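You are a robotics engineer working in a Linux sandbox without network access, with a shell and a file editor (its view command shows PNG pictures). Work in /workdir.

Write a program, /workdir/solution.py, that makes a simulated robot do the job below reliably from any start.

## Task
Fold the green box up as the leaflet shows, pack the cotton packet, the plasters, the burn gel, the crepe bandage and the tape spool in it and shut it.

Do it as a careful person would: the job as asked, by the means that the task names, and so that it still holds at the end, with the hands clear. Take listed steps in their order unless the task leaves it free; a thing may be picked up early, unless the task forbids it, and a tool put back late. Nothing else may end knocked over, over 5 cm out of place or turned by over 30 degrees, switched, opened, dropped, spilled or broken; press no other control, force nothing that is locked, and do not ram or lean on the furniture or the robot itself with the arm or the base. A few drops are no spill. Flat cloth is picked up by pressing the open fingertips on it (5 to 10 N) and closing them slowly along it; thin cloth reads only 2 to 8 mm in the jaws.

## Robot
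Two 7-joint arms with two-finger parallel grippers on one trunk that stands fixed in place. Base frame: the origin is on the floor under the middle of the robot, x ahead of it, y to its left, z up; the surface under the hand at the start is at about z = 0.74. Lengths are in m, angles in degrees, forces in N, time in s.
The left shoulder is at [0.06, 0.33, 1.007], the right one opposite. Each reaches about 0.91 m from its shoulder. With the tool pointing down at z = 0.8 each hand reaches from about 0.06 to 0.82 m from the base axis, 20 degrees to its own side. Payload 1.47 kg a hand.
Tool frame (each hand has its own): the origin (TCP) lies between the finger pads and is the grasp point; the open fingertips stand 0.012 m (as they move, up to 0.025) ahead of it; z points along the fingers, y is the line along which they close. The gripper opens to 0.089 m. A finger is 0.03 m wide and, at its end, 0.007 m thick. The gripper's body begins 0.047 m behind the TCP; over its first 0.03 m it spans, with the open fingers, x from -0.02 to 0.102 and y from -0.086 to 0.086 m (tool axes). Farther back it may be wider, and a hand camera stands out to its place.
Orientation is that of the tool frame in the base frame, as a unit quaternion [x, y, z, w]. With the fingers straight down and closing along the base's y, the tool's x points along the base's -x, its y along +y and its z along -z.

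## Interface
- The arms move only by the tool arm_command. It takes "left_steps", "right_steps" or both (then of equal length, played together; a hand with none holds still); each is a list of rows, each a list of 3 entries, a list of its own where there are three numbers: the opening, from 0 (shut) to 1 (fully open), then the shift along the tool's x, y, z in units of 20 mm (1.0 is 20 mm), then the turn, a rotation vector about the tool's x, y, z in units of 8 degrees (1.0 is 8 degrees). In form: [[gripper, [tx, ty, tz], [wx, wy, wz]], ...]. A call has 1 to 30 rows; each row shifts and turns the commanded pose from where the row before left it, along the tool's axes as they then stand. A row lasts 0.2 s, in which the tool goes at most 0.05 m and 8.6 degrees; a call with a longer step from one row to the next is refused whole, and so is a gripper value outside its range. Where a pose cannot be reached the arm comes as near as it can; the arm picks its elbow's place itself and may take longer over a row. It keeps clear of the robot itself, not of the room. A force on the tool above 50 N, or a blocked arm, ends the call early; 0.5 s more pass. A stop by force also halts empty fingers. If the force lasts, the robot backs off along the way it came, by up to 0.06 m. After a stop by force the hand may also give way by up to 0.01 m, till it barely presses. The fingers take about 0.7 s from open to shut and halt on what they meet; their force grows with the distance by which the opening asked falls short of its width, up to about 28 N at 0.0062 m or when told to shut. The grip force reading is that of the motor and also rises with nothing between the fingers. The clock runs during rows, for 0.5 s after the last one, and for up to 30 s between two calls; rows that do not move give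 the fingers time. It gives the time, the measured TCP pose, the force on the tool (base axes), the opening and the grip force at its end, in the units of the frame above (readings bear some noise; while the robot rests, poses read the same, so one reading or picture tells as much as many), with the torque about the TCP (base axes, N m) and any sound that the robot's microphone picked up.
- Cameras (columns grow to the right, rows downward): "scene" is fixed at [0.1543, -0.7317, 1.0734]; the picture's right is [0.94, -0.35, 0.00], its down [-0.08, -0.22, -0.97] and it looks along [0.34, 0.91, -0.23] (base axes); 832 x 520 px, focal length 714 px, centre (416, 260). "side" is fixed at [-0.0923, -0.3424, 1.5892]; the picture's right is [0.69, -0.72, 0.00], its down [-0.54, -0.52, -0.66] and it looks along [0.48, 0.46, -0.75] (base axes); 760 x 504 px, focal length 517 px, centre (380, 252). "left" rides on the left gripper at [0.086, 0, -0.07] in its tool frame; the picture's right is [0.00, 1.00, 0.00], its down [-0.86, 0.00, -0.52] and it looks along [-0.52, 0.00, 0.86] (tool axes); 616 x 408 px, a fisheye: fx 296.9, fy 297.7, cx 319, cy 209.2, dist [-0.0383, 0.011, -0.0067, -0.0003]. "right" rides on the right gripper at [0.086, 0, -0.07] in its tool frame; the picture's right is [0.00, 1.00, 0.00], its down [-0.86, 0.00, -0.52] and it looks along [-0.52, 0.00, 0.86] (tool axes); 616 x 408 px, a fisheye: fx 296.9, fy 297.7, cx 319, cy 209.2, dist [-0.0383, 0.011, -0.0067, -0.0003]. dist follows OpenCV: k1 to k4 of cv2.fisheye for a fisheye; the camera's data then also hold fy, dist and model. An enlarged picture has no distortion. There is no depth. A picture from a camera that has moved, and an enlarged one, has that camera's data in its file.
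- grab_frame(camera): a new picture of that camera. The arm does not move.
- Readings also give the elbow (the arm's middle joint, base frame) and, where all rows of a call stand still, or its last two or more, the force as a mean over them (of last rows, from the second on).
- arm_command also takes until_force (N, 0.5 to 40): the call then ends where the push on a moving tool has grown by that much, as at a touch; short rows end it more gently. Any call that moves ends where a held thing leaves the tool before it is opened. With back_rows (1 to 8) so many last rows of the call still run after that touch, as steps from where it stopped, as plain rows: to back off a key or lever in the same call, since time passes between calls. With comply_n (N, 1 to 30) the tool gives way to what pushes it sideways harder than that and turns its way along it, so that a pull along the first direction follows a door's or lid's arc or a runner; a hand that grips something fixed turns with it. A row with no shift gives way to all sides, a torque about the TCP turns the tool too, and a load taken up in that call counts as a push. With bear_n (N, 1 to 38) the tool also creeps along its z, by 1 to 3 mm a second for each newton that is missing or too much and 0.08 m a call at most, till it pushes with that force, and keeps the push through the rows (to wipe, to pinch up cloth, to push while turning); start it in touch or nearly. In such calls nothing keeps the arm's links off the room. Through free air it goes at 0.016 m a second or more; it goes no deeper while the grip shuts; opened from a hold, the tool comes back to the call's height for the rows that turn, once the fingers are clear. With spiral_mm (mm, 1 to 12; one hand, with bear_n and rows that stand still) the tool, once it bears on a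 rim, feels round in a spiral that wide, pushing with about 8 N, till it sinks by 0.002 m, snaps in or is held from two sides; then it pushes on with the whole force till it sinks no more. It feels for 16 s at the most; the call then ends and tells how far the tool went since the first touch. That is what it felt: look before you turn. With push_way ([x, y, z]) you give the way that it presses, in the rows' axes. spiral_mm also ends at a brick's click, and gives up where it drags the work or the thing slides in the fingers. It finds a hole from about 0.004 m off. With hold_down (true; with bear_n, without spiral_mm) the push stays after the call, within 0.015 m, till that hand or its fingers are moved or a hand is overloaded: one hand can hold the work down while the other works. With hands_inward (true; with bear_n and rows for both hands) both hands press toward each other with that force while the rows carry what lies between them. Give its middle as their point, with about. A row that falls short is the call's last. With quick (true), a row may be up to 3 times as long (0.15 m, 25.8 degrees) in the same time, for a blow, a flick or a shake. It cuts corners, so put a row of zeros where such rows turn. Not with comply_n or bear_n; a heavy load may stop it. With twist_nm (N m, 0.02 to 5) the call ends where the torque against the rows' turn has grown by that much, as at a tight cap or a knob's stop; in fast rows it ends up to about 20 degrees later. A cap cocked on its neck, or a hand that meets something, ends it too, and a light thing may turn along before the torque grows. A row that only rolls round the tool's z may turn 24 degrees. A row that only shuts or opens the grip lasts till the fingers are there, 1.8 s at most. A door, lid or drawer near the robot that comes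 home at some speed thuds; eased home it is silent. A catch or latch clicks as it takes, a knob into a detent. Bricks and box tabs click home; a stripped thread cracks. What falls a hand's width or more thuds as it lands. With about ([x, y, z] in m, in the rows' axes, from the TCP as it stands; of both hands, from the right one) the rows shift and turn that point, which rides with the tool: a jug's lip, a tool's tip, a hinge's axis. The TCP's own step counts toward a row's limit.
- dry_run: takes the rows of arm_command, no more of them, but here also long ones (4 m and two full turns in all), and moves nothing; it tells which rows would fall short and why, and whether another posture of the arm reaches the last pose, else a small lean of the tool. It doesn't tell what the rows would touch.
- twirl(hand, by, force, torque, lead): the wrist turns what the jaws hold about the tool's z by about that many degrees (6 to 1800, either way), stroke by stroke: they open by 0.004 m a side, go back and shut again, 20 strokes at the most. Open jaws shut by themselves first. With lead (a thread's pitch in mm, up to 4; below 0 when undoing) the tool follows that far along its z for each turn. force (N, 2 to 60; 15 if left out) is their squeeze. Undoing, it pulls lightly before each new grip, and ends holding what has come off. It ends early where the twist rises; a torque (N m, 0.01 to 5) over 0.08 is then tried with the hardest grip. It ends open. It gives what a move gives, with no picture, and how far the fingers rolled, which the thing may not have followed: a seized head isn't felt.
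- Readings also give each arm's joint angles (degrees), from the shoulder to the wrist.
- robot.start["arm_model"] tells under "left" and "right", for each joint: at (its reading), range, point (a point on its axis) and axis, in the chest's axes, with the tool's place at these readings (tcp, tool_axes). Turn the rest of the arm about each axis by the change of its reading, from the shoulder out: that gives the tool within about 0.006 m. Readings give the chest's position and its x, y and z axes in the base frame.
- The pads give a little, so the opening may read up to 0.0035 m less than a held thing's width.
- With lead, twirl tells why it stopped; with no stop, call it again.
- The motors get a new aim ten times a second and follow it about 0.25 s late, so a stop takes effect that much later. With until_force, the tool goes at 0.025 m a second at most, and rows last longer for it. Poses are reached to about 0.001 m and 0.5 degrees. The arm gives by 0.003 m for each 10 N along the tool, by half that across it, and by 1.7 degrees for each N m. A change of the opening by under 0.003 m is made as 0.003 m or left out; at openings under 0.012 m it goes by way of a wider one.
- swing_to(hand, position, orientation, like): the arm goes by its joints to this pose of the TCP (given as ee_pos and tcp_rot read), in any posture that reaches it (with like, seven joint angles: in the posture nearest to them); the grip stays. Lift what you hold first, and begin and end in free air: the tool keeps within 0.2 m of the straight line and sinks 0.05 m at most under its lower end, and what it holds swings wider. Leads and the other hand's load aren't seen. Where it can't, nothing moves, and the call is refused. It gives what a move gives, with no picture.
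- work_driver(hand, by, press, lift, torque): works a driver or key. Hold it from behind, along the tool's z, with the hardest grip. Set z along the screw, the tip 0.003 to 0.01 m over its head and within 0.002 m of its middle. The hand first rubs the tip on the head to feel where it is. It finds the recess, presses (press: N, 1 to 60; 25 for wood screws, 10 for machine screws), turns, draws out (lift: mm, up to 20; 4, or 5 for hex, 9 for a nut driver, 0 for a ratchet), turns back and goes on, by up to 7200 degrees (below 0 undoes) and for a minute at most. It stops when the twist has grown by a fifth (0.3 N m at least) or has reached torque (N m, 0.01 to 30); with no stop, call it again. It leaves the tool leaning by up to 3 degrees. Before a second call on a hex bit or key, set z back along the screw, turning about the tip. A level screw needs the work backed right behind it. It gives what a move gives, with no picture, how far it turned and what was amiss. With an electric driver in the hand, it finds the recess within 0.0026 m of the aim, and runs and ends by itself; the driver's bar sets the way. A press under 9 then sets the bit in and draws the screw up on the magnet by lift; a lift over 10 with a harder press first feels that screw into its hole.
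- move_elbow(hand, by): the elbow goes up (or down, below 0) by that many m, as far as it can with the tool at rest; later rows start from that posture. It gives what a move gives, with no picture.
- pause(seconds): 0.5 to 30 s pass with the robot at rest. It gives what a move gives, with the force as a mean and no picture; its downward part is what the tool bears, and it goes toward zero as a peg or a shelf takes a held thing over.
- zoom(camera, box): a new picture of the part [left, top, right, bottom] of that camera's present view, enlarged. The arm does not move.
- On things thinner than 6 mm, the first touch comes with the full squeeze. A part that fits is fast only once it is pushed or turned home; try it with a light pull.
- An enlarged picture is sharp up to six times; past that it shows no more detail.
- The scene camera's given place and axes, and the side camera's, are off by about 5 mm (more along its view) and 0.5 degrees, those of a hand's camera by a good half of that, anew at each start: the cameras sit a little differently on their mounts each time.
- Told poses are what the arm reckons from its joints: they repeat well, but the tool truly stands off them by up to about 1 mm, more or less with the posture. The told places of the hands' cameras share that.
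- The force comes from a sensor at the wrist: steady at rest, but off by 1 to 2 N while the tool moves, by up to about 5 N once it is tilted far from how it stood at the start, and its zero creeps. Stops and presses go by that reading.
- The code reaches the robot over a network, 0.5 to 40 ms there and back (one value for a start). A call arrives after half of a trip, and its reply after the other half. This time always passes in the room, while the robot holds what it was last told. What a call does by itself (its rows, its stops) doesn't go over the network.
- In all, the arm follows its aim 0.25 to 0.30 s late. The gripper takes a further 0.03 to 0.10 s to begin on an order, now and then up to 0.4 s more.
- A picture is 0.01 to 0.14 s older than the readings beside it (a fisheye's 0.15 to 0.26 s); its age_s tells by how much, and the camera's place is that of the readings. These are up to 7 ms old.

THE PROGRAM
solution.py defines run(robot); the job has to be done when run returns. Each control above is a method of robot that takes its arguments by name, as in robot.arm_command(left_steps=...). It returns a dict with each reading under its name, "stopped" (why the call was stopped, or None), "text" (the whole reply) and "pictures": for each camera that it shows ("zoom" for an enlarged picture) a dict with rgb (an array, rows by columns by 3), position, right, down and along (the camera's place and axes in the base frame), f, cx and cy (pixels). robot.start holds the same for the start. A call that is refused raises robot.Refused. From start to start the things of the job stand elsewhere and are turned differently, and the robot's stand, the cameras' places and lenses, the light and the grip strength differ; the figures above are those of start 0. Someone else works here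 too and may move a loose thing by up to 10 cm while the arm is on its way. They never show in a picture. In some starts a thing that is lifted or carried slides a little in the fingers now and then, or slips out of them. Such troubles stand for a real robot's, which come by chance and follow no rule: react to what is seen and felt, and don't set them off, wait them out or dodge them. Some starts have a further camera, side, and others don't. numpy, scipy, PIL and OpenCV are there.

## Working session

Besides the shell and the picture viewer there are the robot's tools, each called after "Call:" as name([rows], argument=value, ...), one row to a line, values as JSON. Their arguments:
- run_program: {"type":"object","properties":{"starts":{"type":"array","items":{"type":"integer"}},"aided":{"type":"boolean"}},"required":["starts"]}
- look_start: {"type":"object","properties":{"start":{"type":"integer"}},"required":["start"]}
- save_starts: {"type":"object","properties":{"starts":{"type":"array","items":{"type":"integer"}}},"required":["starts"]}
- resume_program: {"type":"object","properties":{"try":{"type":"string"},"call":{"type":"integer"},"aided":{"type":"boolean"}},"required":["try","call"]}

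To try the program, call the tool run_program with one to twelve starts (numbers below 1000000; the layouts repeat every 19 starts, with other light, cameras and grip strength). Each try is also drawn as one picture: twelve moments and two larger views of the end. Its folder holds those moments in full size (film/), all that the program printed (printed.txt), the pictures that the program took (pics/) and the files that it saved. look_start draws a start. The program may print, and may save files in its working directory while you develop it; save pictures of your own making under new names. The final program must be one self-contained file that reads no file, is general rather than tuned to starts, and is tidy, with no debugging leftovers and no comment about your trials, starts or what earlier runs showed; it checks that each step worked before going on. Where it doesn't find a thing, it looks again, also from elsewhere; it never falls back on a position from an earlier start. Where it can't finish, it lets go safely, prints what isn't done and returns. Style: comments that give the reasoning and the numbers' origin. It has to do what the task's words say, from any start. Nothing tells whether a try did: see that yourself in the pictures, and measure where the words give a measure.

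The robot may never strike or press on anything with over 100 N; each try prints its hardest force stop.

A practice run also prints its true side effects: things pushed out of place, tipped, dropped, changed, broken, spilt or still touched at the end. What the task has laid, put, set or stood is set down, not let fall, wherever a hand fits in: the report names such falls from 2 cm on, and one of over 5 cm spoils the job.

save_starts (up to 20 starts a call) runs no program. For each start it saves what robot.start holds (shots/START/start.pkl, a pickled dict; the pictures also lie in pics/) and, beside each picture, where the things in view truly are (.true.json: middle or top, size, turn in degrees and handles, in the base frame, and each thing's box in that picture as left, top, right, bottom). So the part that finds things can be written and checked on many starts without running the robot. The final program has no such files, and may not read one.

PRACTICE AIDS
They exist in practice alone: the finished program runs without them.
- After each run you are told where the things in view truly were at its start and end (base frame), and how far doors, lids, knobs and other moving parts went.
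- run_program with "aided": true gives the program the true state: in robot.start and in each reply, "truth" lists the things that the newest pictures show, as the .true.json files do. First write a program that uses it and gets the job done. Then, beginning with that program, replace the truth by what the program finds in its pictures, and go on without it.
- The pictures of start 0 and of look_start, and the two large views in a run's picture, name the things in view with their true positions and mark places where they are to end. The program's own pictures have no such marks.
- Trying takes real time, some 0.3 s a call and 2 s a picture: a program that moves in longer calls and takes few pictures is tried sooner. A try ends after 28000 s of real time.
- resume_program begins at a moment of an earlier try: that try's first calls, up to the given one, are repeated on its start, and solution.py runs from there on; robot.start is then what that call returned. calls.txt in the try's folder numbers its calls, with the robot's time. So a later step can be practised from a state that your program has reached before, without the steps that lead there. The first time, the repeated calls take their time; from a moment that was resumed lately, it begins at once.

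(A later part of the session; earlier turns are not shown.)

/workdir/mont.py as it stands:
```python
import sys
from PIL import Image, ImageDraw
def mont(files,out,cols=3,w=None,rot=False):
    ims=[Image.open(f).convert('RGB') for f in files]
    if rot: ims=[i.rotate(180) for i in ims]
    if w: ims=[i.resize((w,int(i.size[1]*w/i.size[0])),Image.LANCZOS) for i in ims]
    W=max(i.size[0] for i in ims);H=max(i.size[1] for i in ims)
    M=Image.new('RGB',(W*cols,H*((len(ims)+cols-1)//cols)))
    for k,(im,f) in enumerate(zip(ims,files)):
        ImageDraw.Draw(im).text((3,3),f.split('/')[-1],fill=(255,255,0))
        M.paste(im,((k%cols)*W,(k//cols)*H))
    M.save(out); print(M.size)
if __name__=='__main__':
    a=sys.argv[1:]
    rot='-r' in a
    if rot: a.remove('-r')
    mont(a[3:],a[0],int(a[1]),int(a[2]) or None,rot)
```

View /tmp/b.png

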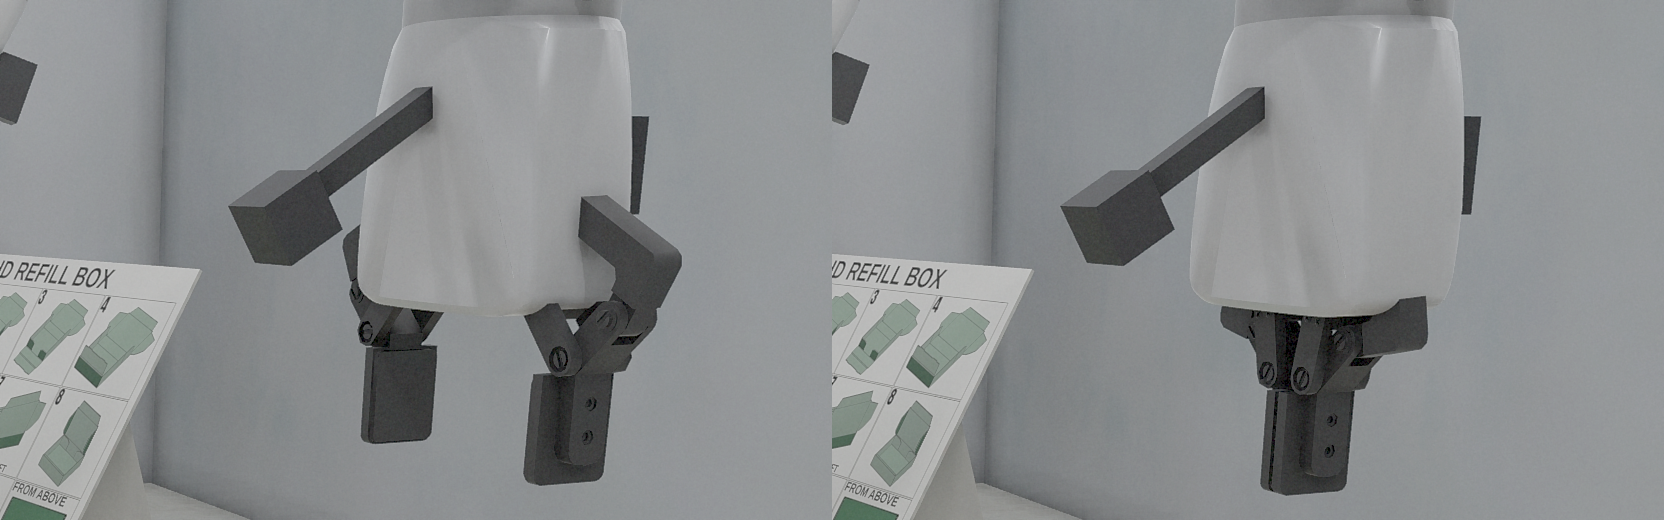

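```bash
mkdir -p /workdir/dev; cd /workdir; cat > dev/lib.py <<'EOF'
import numpy as np, json, cv2, time
from scipy.spatial.transform import Rotation as Rot
L,R='left','right'
DOWN=Rot.from_quat([0,1,0,0])
LOG=open('log.txt','w')
def log(*a):
    print(*a,file=LOG,flush=True)
def rz(a): return Rot.from_euler('z',a,degrees=True)
def ori(yaw,tx,ty): return Rot.from_rotvec([tx,ty,0],degrees=True)*rz(yaw)*DOWN
def tipz(g):
    # finger tip ahead of the TCP (mm) at opening g (mm)
    return np.interp(g,TIPG,TIPZ)
TIPG=[0,20,40,60,89]; TIPZ=[25,24.5,23,19.8,12]
class Bot:
    """poses: [x,y,z (mm, middle between the finger tips), yaw, tx, ty (deg), opening (mm)] in base frame"""
    def __init__(s,robot):
        s.r=robot; s.s=robot.start; s.T={}; s.cmd={}; s.n=0
        s.note(s.s)
        for h in (L,R): s.cmd[h]=s.measured(h,None)
        s.o=np.array([0,0,740.]); s.yaw=0
    def note(s,r):
        s.seen=[t['name'] for t in r.get('truth',[])]
        for t in r.get('truth',[]): s.T[t['name']]=t
    def measured(s,h,near):
        Rm=Rot.from_quat(s.s[h+'_tcp_rot']); z=Rm.apply([0,0,1])
        ax=np.cross([0,0,-1],z); n=np.linalg.norm(ax); t=ax/(n+1e-12)*np.degrees(np.arctan2(n,-z[2]))
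        yaw=(Rot.from_rotvec(t,degrees=True).inv()*Rm*DOWN.inv()).as_rotvec(degrees=True)[2]
        if near is None: near=s.s[h+'_joint angles'][6]+(150 if h==L else 190)
        yaw=near+(yaw-near+180)%360-180
        g=np.clip(s.s[h+'_grip_width']*1000,0,89)
        if h in s.cmd: g=s.cmd[h][6]
        elif g<4: g=0
        return np.r_[np.array(s.s[h+'_ee_pos'])*1000+z*tipz(g),yaw,t[:2],g]
    def here(s,h): return s.measured(h,s.cmd[h][3])
    def tcp(s,p):
        Rm=ori(*p[3:6]); return p[:3]-Rm.apply([0,0,tipz(p[6])]),Rm
    def P(s,u,v,z,yaw=0,lu=0,lv=0,g=0,at=(0,0,0)):
        """box frame pose; hand leans (its top) toward +u by lu and +v by lv; 'at' = tool point (from tip middle) put there"""
        B=rz(s.yaw); t=B.apply([-lv,lu,0]); Rm=ori(yaw+s.yaw,t[0],t[1])
        return np.r_[s.o+B.apply([u,v,z])-Rm.apply(at),yaw+s.yaw,t[:2],g]
    def tobox(s,p): return rz(-s.yaw).apply(np.array(p[:3])-s.o)
    def rows(s,h,ps):
        out=[];p0,R0=s.tcp(s.cmd[h])
        for p in ps:
            p1,R1=s.tcp(p)
            out.append([float(np.clip(p[6]/89,0,1)),(R0.inv().apply(p1-p0)/20).tolist(),((R0.inv()*R1).as_rotvec(degrees=True)/8).tolist()])
            p0,R0=p1,R1
        return out
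    def go(s,left=None,right=None,v=200,w=40,tag='',**kw):
        way={h:np.atleast_2d(np.array(p,float)) for h,p in ((L,left),(R,right)) if p is not None}
        m=max(len(p) for p in way.values())
        way={h:np.vstack([s.cmd[h],p]+[p[-1]]*(m-len(p))) for h,p in way.items()}
        fine={h:[] for h in way}
        for i in range(m):
            n=1
            for h,p in way.items():
                d=p[i+1]-p[i]
                n=max(n,np.linalg.norm(d[:3])/(v*0.2),np.linalg.norm(d[3:6])*1.05/(w*0.2))
            n=int(np.ceil(n-1e-6))
            for h,p in way.items(): fine[h]+=[p[i]+(p[i+1]-p[i])*(k+1)/n for k in range(n)]
        N=len(next(iter(fine.values())))
        for i in range(0,N,30):
            s.s=s.r.arm_command(**{h+'_steps':s.rows(h,f[i:i+30]) for h,f in fine.items()},**kw); s.n+=1
            s.note(s.s)
            for h,f in fine.items(): s.cmd[h]=f[i:i+30][-1].copy()
            err={h:np.round(np.r_[rz(-s.yaw).apply((s.here(h)-s.cmd[h])[:3]),np.abs((s.here(h)-s.cmd[h])[3:6]).max()],1).tolist() for h in fine}
            extra={k:x for k,x in s.s.items() if not k.startswith(('left_','right_','chest','left joints','right joints')) and k not in('text','clock','truth','pictures','stopped')}
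            log(f"#{s.n} {tag} t={s.s['clock']}",*[f"{h[0].upper()}{np.round(s.tobox(s.here(h)),1).tolist()} F{np.round(s.force(h),1).tolist()} g{s.s[h+'_grip_width']*1000:.1f}"+(f" err{err[h]}" if h in err and np.abs(err[h]).max()>0.9 else '') for h in (L,R) if h in err or np.abs(s.force(h)).max()>2],s.s['stopped'] or '',extra or '')
            if s.s['stopped'] or 'bear_n' in kw or 'comply_n' in kw:
                for h in fine: s.cmd[h]=s.here(h)
            if s.s['stopped']: return False
        return True
    def one(s,h,p,**kw): return s.go(**{h:p},**kw)
    def force(s,h): return rz(-s.yaw).apply(s.s[h+'_force'])
    def rel(s,h,du=0,dv=0,dz=0,g=None):
        p=s.cmd[h].copy(); p[:3]+=rz(s.yaw).apply([du,dv,dz])
        if g is not None: p[6]=g
        return p
    def pic(s,c):
        r=s.r.grab_frame(camera=c); s.n+=1; s.note(r); return r['pictures'][c]
    def zoom(s,c,box):
        r=s.r.zoom(camera=c,box=[int(b) for b in box]); s.n+=1; s.note(r); return r['pictures']['zoom']
    def snap(s,name,at=(0,0,30),rad=170,cams=('scene','side')):
        ims=[]
        if not hasattr(s,'fix'): s.fix={}; s.k=0
        for c in cams:
            if c in (L,R): ims.append(s.pic(c)['rgb'][::-1,::-1]); continue
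            if c not in s.fix: s.fix[c]=s.r.start['pictures'].get(c) or s.pic(c)
            p=s.fix[c]; d=(s.o+rz(s.yaw).apply(at))/1000-p['position']; z=d@p['along']
            x,y=p['cx']+p['f']*(d@p['right'])/z,p['cy']+p['f']*(d@p['down'])/z; q=p['f']*rad/1000/z
            H,W=p['rgb'].shape[:2]
            ims.append(s.zoom(c,[max(x-q,0),max(y-q*.7,0),min(x+q,W),min(y+q*.7,H)])['rgb'])
        im=np.hstack([cv2.resize(i,(int(i.shape[1]*400/i.shape[0]),400),interpolation=cv2.INTER_AREA) for i in ims])
        s.k+=1
        cv2.imwrite(f's{s.k:02d}_{name}.jpg',((im[...,::-1]/255.)**0.65*255).astype(np.uint8))
        s.angles(name)
    def angles(s,tag=''):
        ab=lambda n:''.join(w[0] for w in n.split()[2:]).upper() if n!='green box lid' else 'LID'
        b=s.T.get('green box')
        if b: log('   ==',tag,'box',np.round(s.tobox(np.array(b['centre'])*1000)).tolist(),round(b['yaw']+90-s.yaw,1),b['tilt'],' '.join(f"{ab(n)}={t['now']:.0f}"+('' if n in s.seen else '?') for n,t in sorted(s.T.items()) if 'now' in t and abs(t['now'])>0.5))
    def true_frame(s):
        b=s.T['green box']; s.o=np.array([b['centre'][0]*1000,b['centre'][1]*1000,740.]); s.yaw=b['yaw']+90
    def wait(s,t):
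        s.s=s.r.pause(seconds=t); s.n+=1; s.note(s.s)
        log(f"#{s.n} wait",*[f"{h[0].upper()}{np.round(s.tobox(s.here(h)),1).tolist()} F{np.round(s.force(h),1).tolist()}" for h in (L,R)])
EOF
cat > dev/e1.py <<'EOF'
def run(robot):
    b=Bot(robot); b.true_frame(); P=b.P
    t0=time.time()
    b.go(P(0,230,30,g=89),P(0,-50,100,g=0))
    for g in (89,60,40,20,0):
        b.go(P(0,230,10,g=g),tag=f'g{g}')
        b.go(P(0,230,-6,g=g),v=8,until_force=3)
        if g==89: log(b.s['text'])
        b.wait(0.5)
    b.go(P(0,230,10,g=0))
    b.go(right=P(0,-50,12))
    b.go(right=P(0,-50,-6),v=8,until_force=3)
    b.go(right=b.rel(R,dz=-3)); b.go(right=b.rel(R));b.go(right=b.rel(R)); b.wait(1)
    g=60
    k=dict(g=g,lv=8,at=(0,g/2,0))
    b.go([P(0,158,12,**k),P(0,158,1.7,**k)],v=60)
    b.go(P(0,145,1.7,**k),v=5,until_force=2.5)
    b.snap('touch',at=(0,120,20),rad=110,cams=('scene','side',L))
    r=b.tobox(b.cmd[L][:3]+ori(*b.cmd[L][3:6]).apply(k['at']))[1]-96.3; log('r',r)
    r-=0.3
    def arc(a,r): return P(0,96.3+r*np.cos(np.radians(a)),1.7+r*np.sin(np.radians(a)),**k)
    for a0,a1 in ((0,10),(10,30),(30,50)):
        b.go([arc(a,r) for a in np.arange(a0+5,a1+1,5)],v=30); b.angles()
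    b.snap('lift',at=(0,120,20),rad=110,cams=('scene','side',L))
    for v in (115,98,85,70):
        b.go(P(0,v,35,**k),v=40); b.angles()
        b.go(P(0,v+35,35,**k),v=40); b.angles()
        b.snap(f'v{v}',at=(0,120,20),rad=110,cams=('scene','side',L))
    b.wait(10); b.angles()
    log('real',time.time()-t0)
EOF
cat > mk.sh <<'EOF'
#!/bin/bash
cd /workdir/dev; cat lib.py "$@" > ../solution.py; python3 -m py_compile ../solution.py
EOF
cat > last.sh <<'EOF'
#!/bin/bash
d=$(ls -d /workdir/runs/* | tail -1); echo $d; cat $d/log.txt; tail -5 $d/printed.txt; ls $d/s*.jpg >/dev/null 2>&1 && python3 /workdir/mont.py /tmp/a.png ${1:-1} ${2:-1200} $d/s*.jpg
EOF
chmod +x *.sh; ./mk.sh e1.py
```

```text
(no output)
```

Call:
run_program(starts=[0], aided=true)

```text
start 0: the program ran to its end; ended at 65 s after 55 calls; force stops 0; side effects: aid box is still touched; picture: runs/004_start0/film.png
truly, at the start (base frame, m): green box middle [0.381, 0.213, 0.741], turned -107.0 degrees; cotton packet middle [0.455, -0.082, 0.761], turned -82.0 degrees; green box inside top [0.383, 0.213, 0.743], turned -107.0 degrees; plasters middle [0.373, -0.172, 0.759], turned -96.0 degrees; burn gel middle [0.265, -0.123, 0.76], turned -86.0 degrees; crepe bandage middle [0.455, -0.178, 0.761], turned -90.0 degrees; tape spool middle [0.358, -0.074, 0.758], turned -90.0 degrees; goods board middle [0.363, -0.124, 0.744], turned -90.0 degrees; green box back wall middle [0.48, 0.183, 0.741], turned to -0.0 degrees (shut 90.0, open 0.0); green box left side middle [0.418, 0.331, 0.741], turned to 0.0 degrees (shut 90.0, open 0.0); green box front wall middle [0.283, 0.244, 0.741], turned to -0.0 degrees (shut 90.0, open 0.0); green box right side middle [0.345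, 0.095, 0.741], turned to 0.0 degrees (shut 90.0, open 0.0); green box left back ear middle [0.516, 0.3, 0.741], turned to 0.0 degrees (shut 90.0, open 0.0); green box right back ear middle [0.443, 0.065, 0.741], turned to 0.0 degrees (shut 90.0, open 0.0); green box wall top middle [0.254, 0.253, 0.741], turned to -0.0 degrees (shut 90.0, open 0.0); green box right lid wing middle [0.544, 0.045, 0.741], turned to 0.0 degrees (shut 90.0, open 0.0)
truly, at the end (base frame, m): green box middle [0.381, 0.211, 0.742], turned -107.0 degrees; cotton packet middle [0.455, -0.082, 0.761], turned -82.0 degrees; green box inside top [0.383, 0.21, 0.743], turned -107.0 degrees; plasters middle [0.373, -0.172, 0.759], turned -96.0 degrees; burn gel middle [0.265, -0.123, 0.76], turned -86.0 degrees; crepe bandage middle [0.455, -0.178, 0.761], turned -90.0 degrees; tape spool middle [0.358, -0.074, 0.758], turned -90.0 degrees; green box left side middle [0.417, 0.328, 0.742], turned to 0.1 degrees (shut 90.0, open 0.0); green box right side middle [0.345, 0.093, 0.742], turned to 0.0 degrees (shut 90.0, open 0.0); green box front wall middle [0.282, 0.241, 0.742], turned to 0.0 degrees (shut 90.0, open 0.0); green box back wall middle [0.48, 0.18, 0.741], turned to -0.0 degrees (shut 90.0, open 0.0); green box left front ear middle [0.319, 0.358, 0.742], turned to -0.0 degrees (shut 90.0, open 0.0); green box left back ear middle [0.515, 0.298, 0.742], turned to 0.0 degrees (shut 90.0, open 0.0); green box right front ear middle [0.247, 0.123, 0.742], turned to 0.0 degrees (shut 90.0, open 0.0); green box right back ear middle [0.443, 0.063, 0.742], turned to 0.0 degrees (shut 90.0, open 0.0); green box wall top middle [0.254, 0.25, 0.742], turned to -0.0 degrees (shut 90.0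, open 0.0)
truly, parts that move: green box back wall turns from 90 (shut) to 0 (open) degrees: -0 at the start, -0 to -0 on the way, -0 at the end; green box left side turns from 90 (shut) to 0 (open) degrees: 0 at the start, 0 to 0.1 on the way, 0.1 at the end; green box front wall turns from 90 (shut) to 0 (open) degrees: -0 at the start, -0 to -0 on the way, 0 at the end; green box right side turns from 90 (shut) to 0 (open) degrees: 0 at the start, 0 to 0 on the way, 0 at the end; green box left back ear turns from 90 (shut) to 0 (open) degrees: 0 at the start, 0 to 0 on the way, 0 at the end; green box right back ear turns from 90 (shut) to 0 (open) degrees: 0 at the start, 0 to 0 on the way, 0 at the end; green box wall top turns from 90 (shut) to 0 (open) degrees: -0 at the start, -0 to -0 on the way, -0 at the end; green box right lid wing turns from 90 (shut) to 0 (open) degrees: 0 at the start, 0 to 0 on the way, 0 at the end
```

```bash
cd /workdir; ./last.sh
```

```text
/workdir/runs/004_start0
#1  t=3.9 L[0.6, 230.5, 30.2] F[0.3, 0.1, -0.1] g88.8 R[0.7, -50.3, 99.5] F[-0.2, 0.0, -0.1] g0.0  
#2 g89 t=4.6 L[0.4, 230.1, 9.9] F[-0.1, 0.5, 0.0] g88.8  
#3  t=6.8 L[0.4, 230.3, 0.1] F[0.3, 0.1, 0.4] g88.8 err[0.4, 0.3, 6.1, 0.1] stopped in row 8 (left hand): the force on the tool changed by as much as was asked; the commanded pose now lies on the row's line, as far along as the tool got {'stopped in row 8 (left hand)': "the force on the tool changed by as much as was asked; the commanded pose now lies on the row's line, as far along as the tool got"}
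clock: 6.8
left_ee_pos: [0.4487, 0.4331, 0.7521]
left_tcp_rot: [0.147, 0.989, 0.0, 0.0]
left_force: [0.3, 0.0, 0.4]
left_wrist_torque: [0.0, 0.03, 0.0]
left_grip_width: 0.0888
left_grasp_force: 0.1
left_joint angles: [92.2, -39.1, -111.0, 138.3, -59.5, 43.2, -170.0]
left_elbow: [0.117, 0.528, 1.2219]
right_ee_pos: [0.3668, 0.1644, 0.8645]
right_tcp_rot: [0.147, 0.989, 0.0, 0.0]
right_force: [-0.2, 0.0, 0.0]
right_wrist_torque: [0.0, -0.02, 0.0]
right_grip_width: 0.0
right_grasp_force: 20.6
right_joint angles: [12.5, 43.5, 59.3, 95.4, -40.6, 65.3, -80.2]
right_elbow: [0.2659, -0.2379, 1.201]
left joints allow a turn about the tool's z of: [10.0, -360.0]
chest position: [0.0, -0.0, 1.0071]
chest axes: [[1.0, 0.0, 0.0], [0.0, 1.0, 0.0], [0.0, 0.0, 1.0]]
stopped in row 8 (left hand): the force on the tool changed by as much as was asked; the commanded pose now lies on the row's line, as far along as the tool got
#4 wait L[0.4, 230.3, 0.2] F[0.3, 0.1, 0.3] R[0.6, -50.5, 99.5] F[0.1, -0.2, -0.2]
#5 g60 t=8.6 L[0.1, 229.3, 10.3] F[-0.0, 0.1, -0.3] g60.0  
#6  t=10.6 L[0.1, 229.7, 1.4] F[0.1, 0.2, 0.3] g60.0 err[0.1, -0.3, 7.4, 0.4] stopped in row 7 (left hand): the force on the tool changed by as much as was asked; the commanded pose now lies on the row's line, as far along as the tool got {'stopped in row 7 (left hand)': "the force on the tool changed by as much as was asked; the commanded pose now lies on the row's line, as far along as the tool got"}
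#7 wait L[0.0, 229.7, 1.5] F[0.3, 0.2, 0.2] R[0.6, -50.6, 99.5] F[-0.1, 0.1, 0.0]
#8 g40 t=12.4 L[0.4, 230.1, 9.6] F[0.0, 0.0, 0.0] g39.9  
#9  t=14.4 L[-0.1, 230.9, 1.2] F[-0.3, -0.1, 0.5] g39.9 err[-0.1, 0.9, 7.2, 0.2] stopped in row 7 (left hand): the force on the tool changed by as much as was asked; the commanded pose now lies on the row's line, as far along as the tool got {'stopped in row 7 (left hand)': "the force on the tool changed by as much as was asked; the commanded pose now lies on the row's line, as far along as the tool got"}
#10 wait L[-0.1, 230.9, 1.2] F[-0.1, -0.0, 0.3] R[0.6, -50.5, 99.5] F[-0.2, 0.0, -0.1]
#11 g20 t=16.8 L[0.1, 229.0, 9.6] F[-0.2, 0.3, -0.2] g20.1 err[0.1, -1.0, -0.4, 0.2]  
#12  t=18.8 L[0.0, 229.1, 0.9] F[0.1, 0.3, 0.2] g20.1 err[0.0, -0.9, 6.9, 0.1] stopped in row 8 (left hand): the force on the tool changed by as much as was asked; the commanded pose now lies on the row's line, as far along as the tool got {'stopped in row 8 (left hand)': "the force on the tool changed by as much as was asked; the commanded pose now lies on the row's line, as far along as the tool got"}
#13 wait L[0.0, 229.1, 0.9] F[0.1, 0.2, 0.2] R[0.6, -50.6, 99.5] F[-0.4, -0.0, -0.1]
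#14 g0 t=20.6 L[-0.2, 230.5, 9.6] F[0.0, 0.2, -0.3] g0.0  
#15  t=22.8 L[-0.3, 230.5, -0.7] F[0.1, 0.4, 0.8] g0.0 err[-0.3, 0.5, 5.3, 0.2] stopped in row 8 (left hand): the force on the tool changed by as much as was asked; the commanded pose now lies on the row's line, as far along as the tool got {'stopped in row 8 (left hand)': "the force on the tool changed by as much as was asked; the commanded pose now lies on the row's line, as far along as the tool got"}
#16 wait L[-0.2, 230.5, -0.7] F[0.2, 0.2, 0.4] R[0.6, -50.5, 99.5] F[-0.1, -0.1, 0.0]
#17  t=24.6 L[-0.3, 229.5, 10.1] F[-0.2, 0.3, -0.3] g0.0  
#18  t=25.8 R[0.1, -50.2, 12.0] F[-0.1, 0.2, 0.5] g0.0  
#19  t=28.0 R[0.4, -50.5, 2.3] F[-0.2, -0.1, 0.3] g0.0 err[0.4, -0.5, 8.3, 0.1] stopped in row 8 (right hand): the force on the tool changed by as much as was asked; the commanded pose now lies on the row's line, as far along as the tool got {'stopped in row 8 (right hand)': "the force on the tool changed by as much as was asked; the commanded pose now lies on the row's line, as far along as the tool got"}
#20  t=28.8 R[0.4, -50.1, 2.2] F[-0.4, -2.3, 5.2] g0.0 err[0.0, 0.4, 2.9, 0.1]  
#21  t=29.5 R[0.4, -50.1, 2.2] F[-0.2, -2.4, 5.2] g0.0 err[0.0, 0.4, 2.9, 0.1]  
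#22  t=30.3 R[0.4, -50.1, 2.2] F[-0.3, -2.2, 5.2] g0.0 err[0.0, 0.4, 2.9, 0.1]  
#23 wait L[-0.0, 229.3, 10.1] F[-0.0, 0.1, -0.1] R[0.4, -50.1, 2.2] F[-0.3, -2.3, 5.2]
#24  t=34.4 L[-0.5, 127.2, 6.1] F[-0.3, 0.1, 1.5] g59.7 err[-0.5, -1.0, 0.2, 0.3] R[0.4, -50.0, 2.2] F[-0.2, -1.8, 5.2] g0.0  
#25  t=37.0 L[-0.1, 120.2, 6.3] F[-0.0, 0.1, 0.1] g59.7 err[-0.1, 4.9, 0.4, 0.3] stopped in row 10 (left hand): the force on the tool changed by as much as was asked; the commanded pose now lies on the row's line, as far along as the tool got {'stopped in row 10 (left hand)': "the force on the tool changed by as much as was asked; the commanded pose now lies on the row's line, as far along as the tool got"}
   == touch box [0.0, 0.0, 1.0] 0.0 0 
r 53.57316159440545
#29  t=38.1 L[0.4, 119.8, 15.3] F[0.0, 0.3, 0.1] g59.7  
   ==  box [0.0, 0.0, 1.0] 0.0 0 
#30  t=39.5 L[-0.1, 113.4, 32.3] F[0.1, -0.1, 0.0] g59.7  
   ==  box [0.0, 0.0, 1.0] 0.0 0 
#31  t=40.8 L[-0.4, 101.1, 47.0] F[0.1, 0.1, 0.1] g59.7  
   ==  box [0.0, 0.0, 2.0] 0.0 0 
   == lift box [0.0, 0.0, 2.0] 0.0 0 
#35  t=42.2 L[0.1, 85.7, 39.6] F[-0.2, 0.0, 0.2] g59.7  
   ==  box [0.0, 0.0, 1.0] 0.0 0 
#36  t=43.8 L[0.1, 120.7, 39.4] F[-0.1, -0.0, 0.2] g59.7  
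   ==  box [0.0, 0.0, 2.0] 0.0 0 
   == v115 box [0.0, 0.0, 1.0] 0.0 0 
#40  t=45.9 L[-0.3, 68.0, 40.1] F[0.2, 0.2, 0.1] g59.7  
   ==  box [0.0, 0.0, 1.0] 0.0 0 
#41  t=47.5 L[0.1, 103.4, 39.9] F[-0.0, 0.1, 0.1] g59.7  
   ==  box [0.0, 0.0, 1.0] 0.0 0 
   == v98 box [0.0, 0.0, 1.0] 0.0 0 
#45  t=49.4 L[0.4, 59.1, 40.2] F[-0.3, 9.2, -0.1] g58.5 err[0.4, 3.8, 1.1, 0.9] R[1.1, -51.8, 2.3] F[0.0, -9.4, 3.3] g0.0  
   ==  box [1.0, -2.0, 1.0] 0.0 0 
#46  t=51.0 L[0.2, 89.9, 40.2] F[-0.4, -0.0, 0.0] g59.7 err[0.2, -0.4, 1.0, 0.4]  
   ==  box [0.0, -1.0, 2.0] 0.0 0 
   == v85 box [0.0, -1.0, 2.0] 0.0 0 
#50  t=53.1 L[2.0, 49.5, 41.0] F[-1.4, 22.6, 1.5] g57.3 err[2.0, 9.2, 1.9, 2.5] R[2.5, -54.4, 2.0] F[1.6, -21.0, 5.5] g0.0  
   ==  box [2.0, -4.0, 1.0] 0.0 0 
#51  t=54.7 L[-0.1, 74.8, 40.5] F[-0.2, 0.4, 0.0] g59.7 err[-0.1, -0.5, 1.3, 0.3]  
   ==  box [1.0, -2.0, 2.0] 0.0 0 
   == v70 box [1.0, -2.0, 2.0] 0.0 0 
#55 wait L[-0.2, 74.6, 40.5] F[-0.2, 0.3, 0.1] R[0.8, -49.8, 2.3] F[-0.1, 0.1, 0.1]
   ==  box [1.0, -2.0, 2.0] 0.0 0 
real 73.98798179626465
(1200, 1560)
```

```bash
cd /workdir; python3 - <<'EOF'
s=open('dev/lib.py').read()
s=s.replace("return np.interp(g,TIPG,TIPZ)","return np.sqrt(55**2-(g/2-9)**2)-29.75").replace("TIPG=[0,20,40,60,89]; TIPZ=[25,24.5,23,19.8,12]\n","")
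s=s.replace("'left joints','right joints'))","'left joints','right joints','stopped'))").replace("s.s['stopped'] or '',extra","(s.s['stopped'] or '').replace('the force on the tool changed by as much as was asked','touch').split('; the commanded')[0],extra")
s=s.replace("""if np.abs(err[h]).max()>0.9""","""if np.abs(err[h]).max()>1.2""").replace("np.abs(err[h]).max()>0.9","np.abs(err[h]).max()>1.2 and not s.s['stopped']")
s=s.replace("print(*a,file=LOG,flush=True)","print(' '.join(map(str,a)).replace(', ',',').replace('-0.0,','0,').replace('.0,',',').replace('.0]',']'),file=LOG,flush=True)")
open('dev/lib.py','w').write(s)
EOF
cat > dev/e1.py <<'EOF'
def run(robot):
    b=Bot(robot); b.true_frame(); P=b.P
    g=30
    k=dict(g=g,lv=8,at=(0,g/2,0))
    b.go(P(0,158,30,**k),P(0,-70,30,g=0,lv=-15))
    b.go(right=P(0,-70,1,lv=-15),v=30)
    b.go([P(0,158,12,**k),P(0,158,1.5,**k)],v=60)
    b.go(P(0,145,1.5,**k),v=5,until_force=2.5)
    b.snap('touch',at=(0,120,20),rad=110,cams=('scene','side',L))
    r=b.tobox(b.cmd[L][:3]+ori(*b.cmd[L][3:6]).apply(k['at']))[1]-96.3; log('r',r)
    r-=2
    def arc(a,r): return P(0,96.3+r*np.cos(np.radians(a)),1.5+r*np.sin(np.radians(a)),**k)
    b.go(arc(0,r))
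    for a0,a1 in ((0,5),(5,15),(15,30),(30,50)):
        b.go([arc(a,r) for a in np.arange(a0+5,a1+1,5)],v=30); b.angles()
    b.snap('lift',at=(0,120,20),rad=110,cams=('scene','side',L))
    for v in (115,98,85,70):
        b.go(P(0,v,35,**k),v=40); b.angles()
        b.go(P(0,v+35,35,**k),v=40); b.angles()
    b.snap(f'v{v}',at=(0,120,20),rad=110,cams=('scene','side',L))
    b.wait(10); b.angles()
EOF
./mk.sh e1.py
```

```text
(no output)
```

Call:
run_program(starts=[0], aided=true)

```text
start 0: the program ran to its end; ended at 38 s after 27 calls; force stops 0; side effects: aid box is still touched; picture: runs/005_start0/film.png
truly, at the start (base frame, m): green box middle [0.381, 0.213, 0.741], turned -107.0 degrees; cotton packet middle [0.455, -0.082, 0.761], turned -82.0 degrees; green box inside top [0.383, 0.213, 0.743], turned -107.0 degrees; plasters middle [0.373, -0.172, 0.759], turned -96.0 degrees; burn gel middle [0.265, -0.123, 0.76], turned -86.0 degrees; crepe bandage middle [0.455, -0.178, 0.761], turned -90.0 degrees; tape spool middle [0.358, -0.074, 0.758], turned -90.0 degrees; goods board middle [0.363, -0.124, 0.744], turned -90.0 degrees; green box back wall middle [0.48, 0.183, 0.741], turned to -0.0 degrees (shut 90.0, open 0.0); green box left side middle [0.418, 0.331, 0.741], turned to 0.0 degrees (shut 90.0, open 0.0); green box front wall middle [0.283, 0.244, 0.741], turned to -0.0 degrees (shut 90.0, open 0.0); green box right side middle [0.345, 0.095, 0.741], turned to 0.0 degrees (shut 90.0, open 0.0); green box left back ear middle [0.516, 0.3, 0.741], turned to 0.0 degrees (shut 90.0, open 0.0); green box right back ear middle [0.443, 0.065, 0.741], turned to 0.0 degrees (shut 90.0, open 0.0); green box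 wall top middle [0.254, 0.253, 0.741], turned to -0.0 degrees (shut 90.0, open 0.0); green box right lid wing middle [0.544, 0.045, 0.741], turned to 0.0 degrees (shut 90.0, open 0.0)
truly, at the end (base frame, m): green box middle [0.381, 0.214, 0.741], turned -107.0 degrees; cotton packet middle [0.455, -0.082, 0.761], turned -82.0 degrees; green box inside top [0.383, 0.213, 0.743], turned -107.0 degrees; plasters middle [0.373, -0.172, 0.759], turned -96.0 degrees; burn gel middle [0.265, -0.123, 0.76], turned -86.0 degrees; crepe bandage middle [0.455, -0.178, 0.761], turned -90.0 degrees; tape spool middle [0.358, -0.074, 0.758], turned -90.0 degrees; green box right side middle [0.345, 0.096, 0.742], turned to 0.0 degrees (shut 90.0, open 0.0); green box left side middle [0.418, 0.332, 0.741], turned to -0.0 degrees (shut 90.0, open 0.0); green box right front ear middle [0.247, 0.127, 0.742], turned to -0.0 degrees (shut 90.0, open 0.0); green box right back ear middle [0.443, 0.066, 0.742], turned to 0.0 degrees (shut 90.0, open 0.0); green box left front ear middle [0.32, 0.362, 0.742], turned to 0.0 degrees (shut 90.0, open 0.0); green box left back ear middle [0.516, 0.301, 0.742], turned to 0.0 degrees (shut 90.0, open 0.0); green box front wall middle [0.283, 0.245, 0.742], turned to 0.0 degrees (shut 90.0, open 0.0); green box back wall middle [0.48, 0.183, 0.741], turned to -0.0 degrees (shut 90.0, open 0.0); green box wall top middle [0.254, 0.253, 0.742], turned to -0.0 degrees (shut 90.0, open 0.0)
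truly, parts that move: green box back wall turns from 90 (shut) to 0 (open) degrees: -0 at the start, -0 to -0 on the way, -0 at the end; green box left side turns from 90 (shut) to 0 (open) degrees: 0 at the start, 0 to 0 on the way, -0 at the end; green box front wall turns from 90 (shut) to 0 (open) degrees: -0 at the start, -0 to -0 on the way, 0 at the end; green box right side turns from 90 (shut) to 0 (open) degrees: 0 at the start, 0 to 0 on the way, 0 at the end; green box left back ear turns from 90 (shut) to 0 (open) degrees: 0 at the start, 0 to 0 on the way, 0 at the end; green box right back ear turns from 90 (shut) to 0 (open) degrees: 0 at the start, 0 to 0 on the way, 0 at the end; green box wall top turns from 90 (shut) to 0 (open) degrees: -0 at the start, -0 to -0 on the way, -0 at the end; green box right lid wing turns from 90 (shut) to 0 (open) degrees: 0 at the start, 0 to 0 on the way, 0 at the end
```

```bash
cd /workdir; ./last.sh
```

```text
/workdir/runs/005_start0
#1  t=3.5 L[0.4,143.1,31.9] F[0.2,-0.1,-0.4] g30.0 R[0.1,-70.6,30.2] F[0.2,0.1,-0.6] g0.0  
#2  t=5.1 R[0.1,-70.1,3.3] F[0.6,-1.8,3.5] g0.0 err[0.1,-0.1,2.3,0.2]  
#3  t=6.2 L[0.3,143.1,3.2] F[0.1,0,-0.1] g30.0 R[0.1,-69.9,3.3] F[0.3,-1.8,3.9] g0.0  
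#4  t=9.4 L[0.6,133.1,4.9] F[-0.8,-0.2,2.4] g30.0 stopped in row 13 (left hand): touch 
   == touch box [0,1,1] 0.0 0 
r 51.63003805529452
#8  t=10.3 L[0.8,132.4,4.9] F[0,1.4,5.2] g30.3 err[0.8,1.4,1.3,0.3]  
#9  t=11.1 L[-0.2,130.9,7.2] F[0.2,0.1,-0.2] g30.0  
   ==  box [0,1,2] 0.0 0 
#10  t=12.0 L[-0.6,129.5,15.6] F[-0.1,0.1,0.1] g30.0  
   ==  box [0,1,2] 0.0 0 
#11  t=13.2 L[-0.5,125,27.5] F[0,0.4,-0.3] g30.0  
   ==  box [0,1,1] 0.0 0 
#12  t=14.5 L[-0.1,113.8,41.3] F[0,0,0] g30.0  
   ==  box [0,1,1] 0.0 0 
   == lift box [0,1,1] 0.0 0 
#16  t=15.7 L[-0.2,100.7,36.3] F[-0.2,0.4,0] g30.0  
   ==  box [0,1,1] 0.0 0 
#17  t=17.2 L[0.2,135.8,36.3] F[0.1,0,0.1] g30.0  
   ==  box [0,1,1] 0.0 0 
#18  t=19.2 L[-0.2,83.1,36.2] F[-0.2,0.2,0.1] g30.0  
   ==  box [0,1,1] 0.0 0 
#19  t=20.7 L[0.1,118.3,37] F[0.1,0.1,-0.2] g30.0  
   ==  box [0,1,1] 0.0 0 
#20  t=22.5 L[0.6,70.2,36.9] F[0.1,0.1,-0.1] g30.0  
   ==  box [0,1,1] 0.0 0 
#21  t=24.0 L[-0.3,105.5,37.1] F[0.1,0.1,0] g30.0  
   ==  box [0,1,1] 0.0 0 
#22  t=26.0 L[0.7,54.6,37] F[-0.2,0.7,-0.2] g30.0  
   ==  box [0,1,1] 0.0 0 
#23  t=27.5 L[0.1,89.9,37.1] F[-0.1,0,0.1] g30.0  
   ==  box [0,1,1] 0.0 0 
   == v70 box [0,1,1] 0.0 0 
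#27 wait L[0,89.7,37.1] F[-0.2,0,0.2] R[0,-69.9,3.7] F[0.2,-0.2,0.5]
   ==  box [0,1,1] 0.0 0 
(1200, 780)
```

View /tmp/a.png

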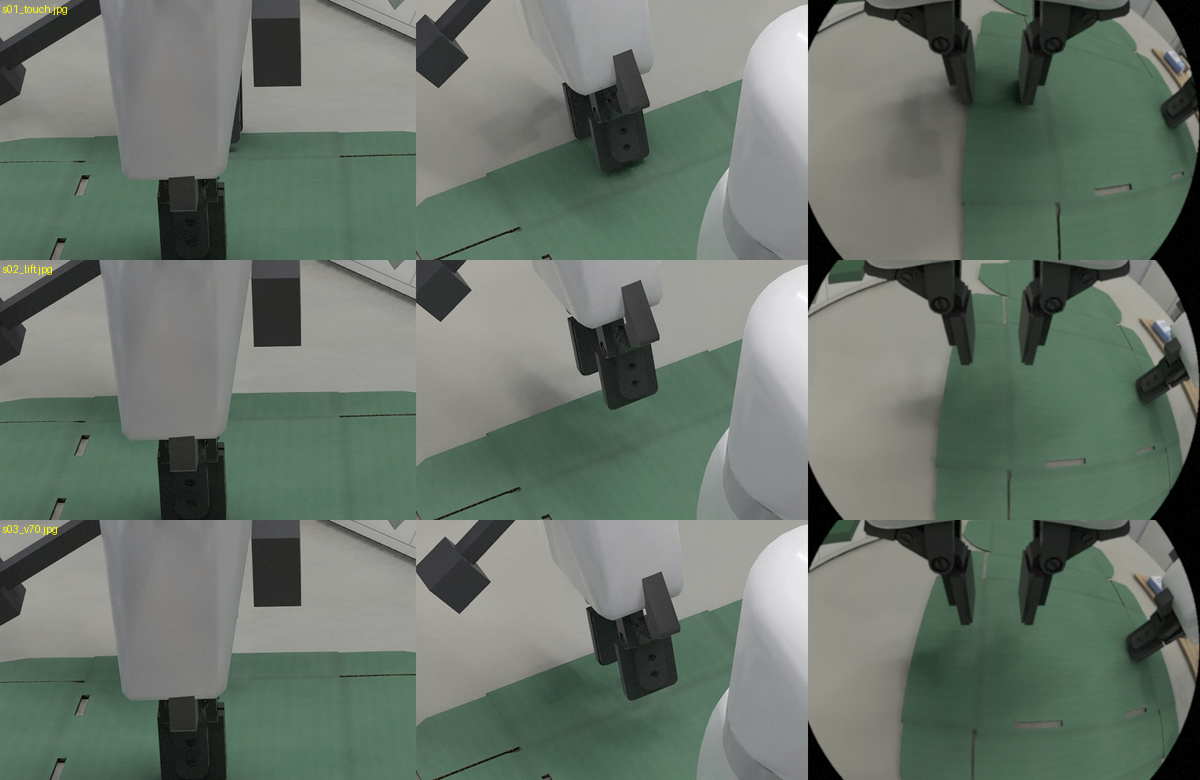

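```bash
cd /workdir; cat > dev/e1.py <<'EOF'
def run(robot):
    b=Bot(robot); b.true_frame(); P=b.P
    b.go(P(0,158,30,g=30),P(0,-70,30,g=0,lv=-15))
    b.go(right=P(0,-70,-2,lv=-15),v=30)
    b.pic('side')
    for name,k in (('pad4',dict(g=60,lv=4,at=(0,30,0))),('back0',dict(g=0,lv=0,at=(0,-7,0))),('back-8',dict(g=0,lv=-8,at=(0,-7,0))),('corner',dict(g=0,yaw=45,at=(13,-6,0))),('narrow',dict(g=0,yaw=90,at=(15,0,0)))):
        log(name)
        b.go([P(0,158,22,**k),P(0,158,-0.3,**k)],v=60)
        def arc(a,r): return P(0,96.3+r*np.cos(np.radians(a)),-0.3+r*np.sin(np.radians(a)),**k)
        for r in (54,52,50): b.go(arc(0,r),v=10)
        for a0,a1 in ((0,5),(5,15)):
            b.go([arc(a,r) for a in np.arange(a0+5,a1+1,5)],v=30); b.angles()
        b.go(b.rel(L,dv=15,dz=10)); b.angles()
        if b.T['green box left side']['now']>1:
            b.go([P(0,140,30,**k),P(0,140,2,**k),P(0,140,22,**k)],v=50); b.angles()
EOF
./mk.sh e1.py
```

```text
(no output)
```

Call:
run_program(starts=[0], aided=true)

```text
start 0: the program ran to its end; ended at 40 s after 38 calls; force stops 0; side effects: aid box is still touched; picture: runs/006_start0/film.png
truly, at the start (base frame, m): green box middle [0.381, 0.213, 0.741], turned -107.0 degrees; cotton packet middle [0.455, -0.082, 0.761], turned -82.0 degrees; green box inside top [0.383, 0.213, 0.743], turned -107.0 degrees; plasters middle [0.373, -0.172, 0.759], turned -96.0 degrees; burn gel middle [0.265, -0.123, 0.76], turned -86.0 degrees; crepe bandage middle [0.455, -0.178, 0.761], turned -90.0 degrees; tape spool middle [0.358, -0.074, 0.758], turned -90.0 degrees; goods board middle [0.363, -0.124, 0.744], turned -90.0 degrees; green box back wall middle [0.48, 0.183, 0.741], turned to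 -0.0 degrees (shut 90.0, open 0.0); green box left side middle [0.418, 0.331, 0.741], turned to 0.0 degrees (shut 90.0, open 0.0); green box front wall middle [0.283, 0.244, 0.741], turned to -0.0 degrees (shut 90.0, open 0.0); green box right side middle [0.345, 0.095, 0.741], turned to 0.0 degrees (shut 90.0, open 0.0); green box left back ear middle [0.516, 0.3, 0.741], turned to 0.0 degrees (shut 90.0, open 0.0); green box right back ear middle [0.443, 0.065, 0.741], turned to 0.0 degrees (shut 90.0, open 0.0); green box wall top middle [0.254, 0.253, 0.741], turned to -0.0 degrees (shut 90.0, open 0.0); green box right lid wing middle [0.544, 0.045, 0.741], turned to 0.0 degrees (shut 90.0, open 0.0)
truly, at the end (base frame, m): green box middle [0.382, 0.214, 0.741], turned -107.0 degrees; cotton packet middle [0.455, -0.082, 0.761], turned -82.0 degrees; green box inside top [0.384, 0.214, 0.743], turned -107.0 degrees; plasters middle [0.373, -0.172, 0.759], turned -96.0 degrees; burn gel middle [0.265, -0.123, 0.76], turned -86.0 degrees; crepe bandage middle [0.455, -0.178, 0.761], turned -90.0 degrees; tape spool middle [0.358, -0.074, 0.758], turned -90.0 degrees; green box right side middle [0.346, 0.097, 0.742], turned to 1.4 degrees (shut 90.0, open 0.0); green box left side middle [0.418, 0.332, 0.742], turned to 0.0 degrees (shut 90.0, open 0.0); green box right front ear middle [0.248, 0.127, 0.742], turned to 0.0 degrees (shut 90.0, open 0.0); green box right back ear middle [0.444, 0.067, 0.742], turned to 0.0 degrees (shut 90.0, open 0.0); green box left front ear middle [0.32, 0.362, 0.742], turned to 0.1 degrees (shut 90.0, open 0.0); green box left back ear middle [0.516, 0.302, 0.742], turned to 0.0 degrees (shut 90.0, open 0.0); green box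 front wall middle [0.283, 0.245, 0.742], turned to 0.0 degrees (shut 90.0, open 0.0); green box back wall middle [0.481, 0.184, 0.742], turned to 0.1 degrees (shut 90.0, open 0.0); green box wall top middle [0.255, 0.254, 0.742], turned to -0.0 degrees (shut 90.0, open 0.0)
truly, parts that move: green box back wall turns from 90 (shut) to 0 (open) degrees: -0 at the start, -0 to 0.4 on the way, 0.1 at the end; green box left side turns from 90 (shut) to 0 (open) degrees: 0 at the start, 0 to 8.4 on the way, 0 at the end; green box front wall turns from 90 (shut) to 0 (open) degrees: -0 at the start, -0 to 0.1 on the way, 0 at the end; green box right side turns from 90 (shut) to 0 (open) degrees: 0 at the start, 0 to 1.4 on the way, 1.4 at the end; green box left back ear turns from 90 (shut) to 0 (open) degrees: 0 at the start, 0 to 0 on the way, 0 at the end; green box right back ear turns from 90 (shut) to 0 (open) degrees: 0 at the start, 0 to 0 on the way, 0 at the end; green box wall top turns from 90 (shut) to 0 (open) degrees: -0 at the start, -0 to -0 on the way, -0 at the end; green box right lid wing turns from 90 (shut) to 0 (open) degrees: 0 at the start, 0 to 0 on the way, 0 at the end
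```

```bash
cd /workdir; ./last.sh
```

```text
/workdir/runs/006_start0
#1  t=3.2 L[-0.1,157.8,29.6] F[0,0.1,-0.1] g30.0 R[-0.7,-71,29.2] F[0.1,-0.1,-0.3] g0.0  
#2  t=4.9 R[-0.4,-69.5,3.1] F[0.3,-3.4,9.1] g0.0 err[-0.4,0.5,5.1,0.2]  
pad4
#4  t=6.5 L[0.1,128.3,2.2] F[-1.8,0,3.6] g60.3 R[-0.4,-69.5,3] F[0.3,-3,9] g0.0  
#5  t=7.9 L[0.4,121.4,2.5] F[0.1,1.8,2.4] g60.3 R[-0.4,-69.4,3] F[0.3,-2.9,9] g0.0  
#6  t=8.6 L[0.1,120.4,2.5] F[0.5,3.7,0.3] g60.9 err[0.1,2.1,0.7,0.3] R[-0.4,-69.4,3] F[0.1,-2.8,8.9] g0.0  
#7  t=9.4 L[0.1,120.1,2.6] F[0.6,6.2,-0.1] g61.2 err[0.1,3.7,0.8,0.3] R[-0.4,-69.4,3] F[0,-3.2,9.5] g0.0  
#8  t=10.3 L[-0.1,119.9,6.2] F[-0.6,6.4,-0.3] g61.2 err[-0.1,3.7,0,0.3] R[-0.5,-69.5,3] F[0,-4.2,10.1] g0.0  
   ==  box [1,1,1] 0.0 0 LS=4
#9  t=11.3 L[-0.3,118.8,14.7] F[0.5,7.3,-1] g61.2 err[-0.3,4.1,-0.1,0.3] R[-0.5,-69.8,3.4] F[0.2,-4.7,10.6] g0.0  
   ==  box [1,1,3] 0.0 1 LS=8 RS=1
#10  t=12.0 L[-0.7,129.7,25.1] F[-0.2,0.2,0.3] g60.0 R[-0.4,-69.5,3] F[0,-3.4,9.3] g0.0  
   ==  box [1,1,1] 0.0 0 RS=1
back0
#11  t=13.6 L[0.8,165.5,0.4] F[0,0.4,-0.2] g0.0 R[-0.4,-69.5,3] F[0.2,-3,8.8] g0.0  
#12  t=14.9 L[-0.1,157.8,0.3] F[0,0.1,0.2] g0.0 R[-0.4,-69.4,3] F[0.3,-3,9] g0.0  
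#13  t=15.7 L[0.4,157.4,-0.1] F[-0.2,2.7,1.5] g0.0 err[0.4,2.1,0.2,0.2] R[-0.4,-69.4,3] F[0.2,-2.7,8.8] g0.0  
#14  t=16.4 L[0.3,157,0.2] F[0.3,5.6,-0.2] g0.0 err[0.3,3.7,0.5,0.4] R[-0.4,-69.4,3] F[0.1,-3,8.8] g0.0  
#15  t=17.2 L[0.4,156.9,4.1] F[0.6,5.5,-0.8] g0.0 err[0.4,3.8,0,0.5] R[-0.4,-69.4,3] F[0.2,-3.1,8.8] g0.0  
   ==  box [1,1,2] 0.0 0 LS=4 RS=1
#16  t=18.1 L[0.4,155.9,12.4] F[0.4,7,-1.1] g0.0 err[0.4,4.3,-0.2,0.5] R[-0.4,-69.5,3.5] F[0.1,-4.2,10.3] g0.0  
   ==  box [1,1,4] 0.0 1 LS=7 RS=1
#17  t=18.9 L[0.1,166.5,23.6] F[-0.3,0.3,0.4] g0.0 R[-0.4,-69.1,3] F[0.2,-3,9.1] g0.0  
   ==  box [0,2,1] 0.0 0 RS=1
back-8
#18  t=20.2 L[0.5,165.6,0.9] F[-0.3,0,-0.2] g0.0 R[-0.4,-69.1,3.1] F[0.1,-2.7,8.9] g0.0  
#19  t=21.6 L[-0.3,157.9,1.6] F[-0.1,0.5,0.6] g0.0 R[-0.4,-69.1,3.1] F[0.3,-2.4,8.3] g0.0  
#20  t=22.4 L[0.9,157.2,2.3] F[-0.7,1.7,4] g0.0 err[0.9,1.9,1.7,0.3] R[-0.4,-69.1,3.1] F[0.4,-1.8,8.2] g0.0  
#21  t=23.1 L[1.1,155.6,3.2] F[-0.4,2.9,4.8] g0.0 err[1.1,2.4,2.5,0.4] R[-0.4,-69.1,3.1] F[0.4,-2.3,8.6] g0.0  
#22  t=23.9 L[-0.4,153.6,4.9] F[0,0,0] g0.0 R[-0.4,-69.1,3.1] F[0.6,-2.5,8.7] g0.0  
   ==  box [0,2,1] 0.0 0 RS=1
#23  t=24.8 L[-0.4,151.5,13.8] F[-0.1,0.3,-0.3] g0.0 R[-0.3,-69,3] F[0.4,-2.1,8.4] g0.0  
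   ==  box [0,2,1] 0.0 0 RS=1
#24  t=25.6 L[0.1,167.4,24.3] F[-0.1,0.1,0] g0.0 R[-0.3,-69,3] F[0,-2.3,8.9] g0.0  
   ==  box [0,2,1] 0.0 0 RS=1
corner
#25  t=27.7 L[6,172,0.3] F[-0.1,0.1,0.3] g0.0 R[-0.3,-69,3.1] F[0.4,-1.1,7.4] g0.0  
#26  t=29.1 L[5.8,165,2.3] F[-0.6,2.3,5] g0.0 err[0.9,1.3,2.6,0.3] R[-0.3,-69,3.1] F[0.5,-1.3,7.9] g0.0  
#27  t=29.8 L[6,164,2.3] F[-0.4,3.5,5.4] g0.0 err[1.1,2.2,2.6,0.4] R[-0.3,-69,3.1] F[0.5,-1.8,8.3] g0.0  
#28  t=30.6 L[6.3,162.5,2.8] F[-0.7,4.1,7.3] g0.0 err[1.4,2.7,3.1,0.3] R[-0.3,-69,3.1] F[0.3,-2.4,9] g0.0  
#29  t=31.3 L[5.3,160.1,4.5] F[-0.1,0.3,0.6] g0.0 R[-0.3,-69,3.1] F[0.7,-1.8,8.3] g0.0  
   ==  box [0,2,1] 0.0 0 RS=1
#30  t=32.3 L[4.6,158.8,13.8] F[0.1,0,0.2] g0.0 R[-0.3,-69,3] F[-0.1,-2.2,8.6] g0.0  
   ==  box [0,2,1] 0.0 0 RS=1
#31  t=33.0 L[5.6,173.1,23.2] F[-0.2,0.2,0.3] g0.0 R[-0.3,-69,3.1] F[0.5,-2.3,8.4] g0.0  
   ==  box [0,2,1] 0.0 0 RS=1
narrow
#32  t=35.2 L[0.8,173.5,0.3] F[0,0,0] g0.0 R[-0.4,-68.9,3.1] F[0.3,-2.2,8.6] g0.0  
#33  t=36.5 L[0.3,166.7,0.3] F[-0.1,2.7,0.1] g0.0 err[0.3,1.4,0.6,0.3] R[-0.4,-68.9,3.1] F[0.4,-1.8,8.4] g0.0  
#34  t=37.3 L[0.3,166.6,0.7] F[0,4.1,0.2] g0.0 err[0.3,3.3,1,0.3] R[-0.4,-68.9,3.1] F[0.2,-2.1,8.4] g0.0  
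#35  t=38.0 L[0.2,166.2,1.4] F[-0.4,6.5,0.3] g0.0 err[0.2,4.9,1.7,0.5] R[-0.3,-69.4,3] F[0.4,-3.2,8.9] g0.0  
#36  t=38.8 L[0.3,165.6,5.4] F[0.2,7.2,-0.8] g0.0 err[0.3,4.4,1.3,0.5] R[-0.3,-69.7,2.9] F[0.3,-4.3,9.6] g0.0  
   ==  box [1,1,2] 0.0 0 LS=5 RS=1
#37  t=39.7 L[0.2,164.5,13.7] F[-0.1,8.8,-0.8] g0.0 err[0.2,4.9,1.1,0.7] R[-0.3,-69.9,3.4] F[-0.2,-6.3,11.5] g0.0  
   ==  box [1,1,4] 0.0 1 LS=8 RS=1
#38  t=40.5 L[0.3,174,23.2] F[0,0.1,-0.4] g0.0 R[-0.3,-69.3,3] F[0.2,-3.5,9.4] g0.0  
   ==  box [1,1,1] 0.0 0 RS=1
```

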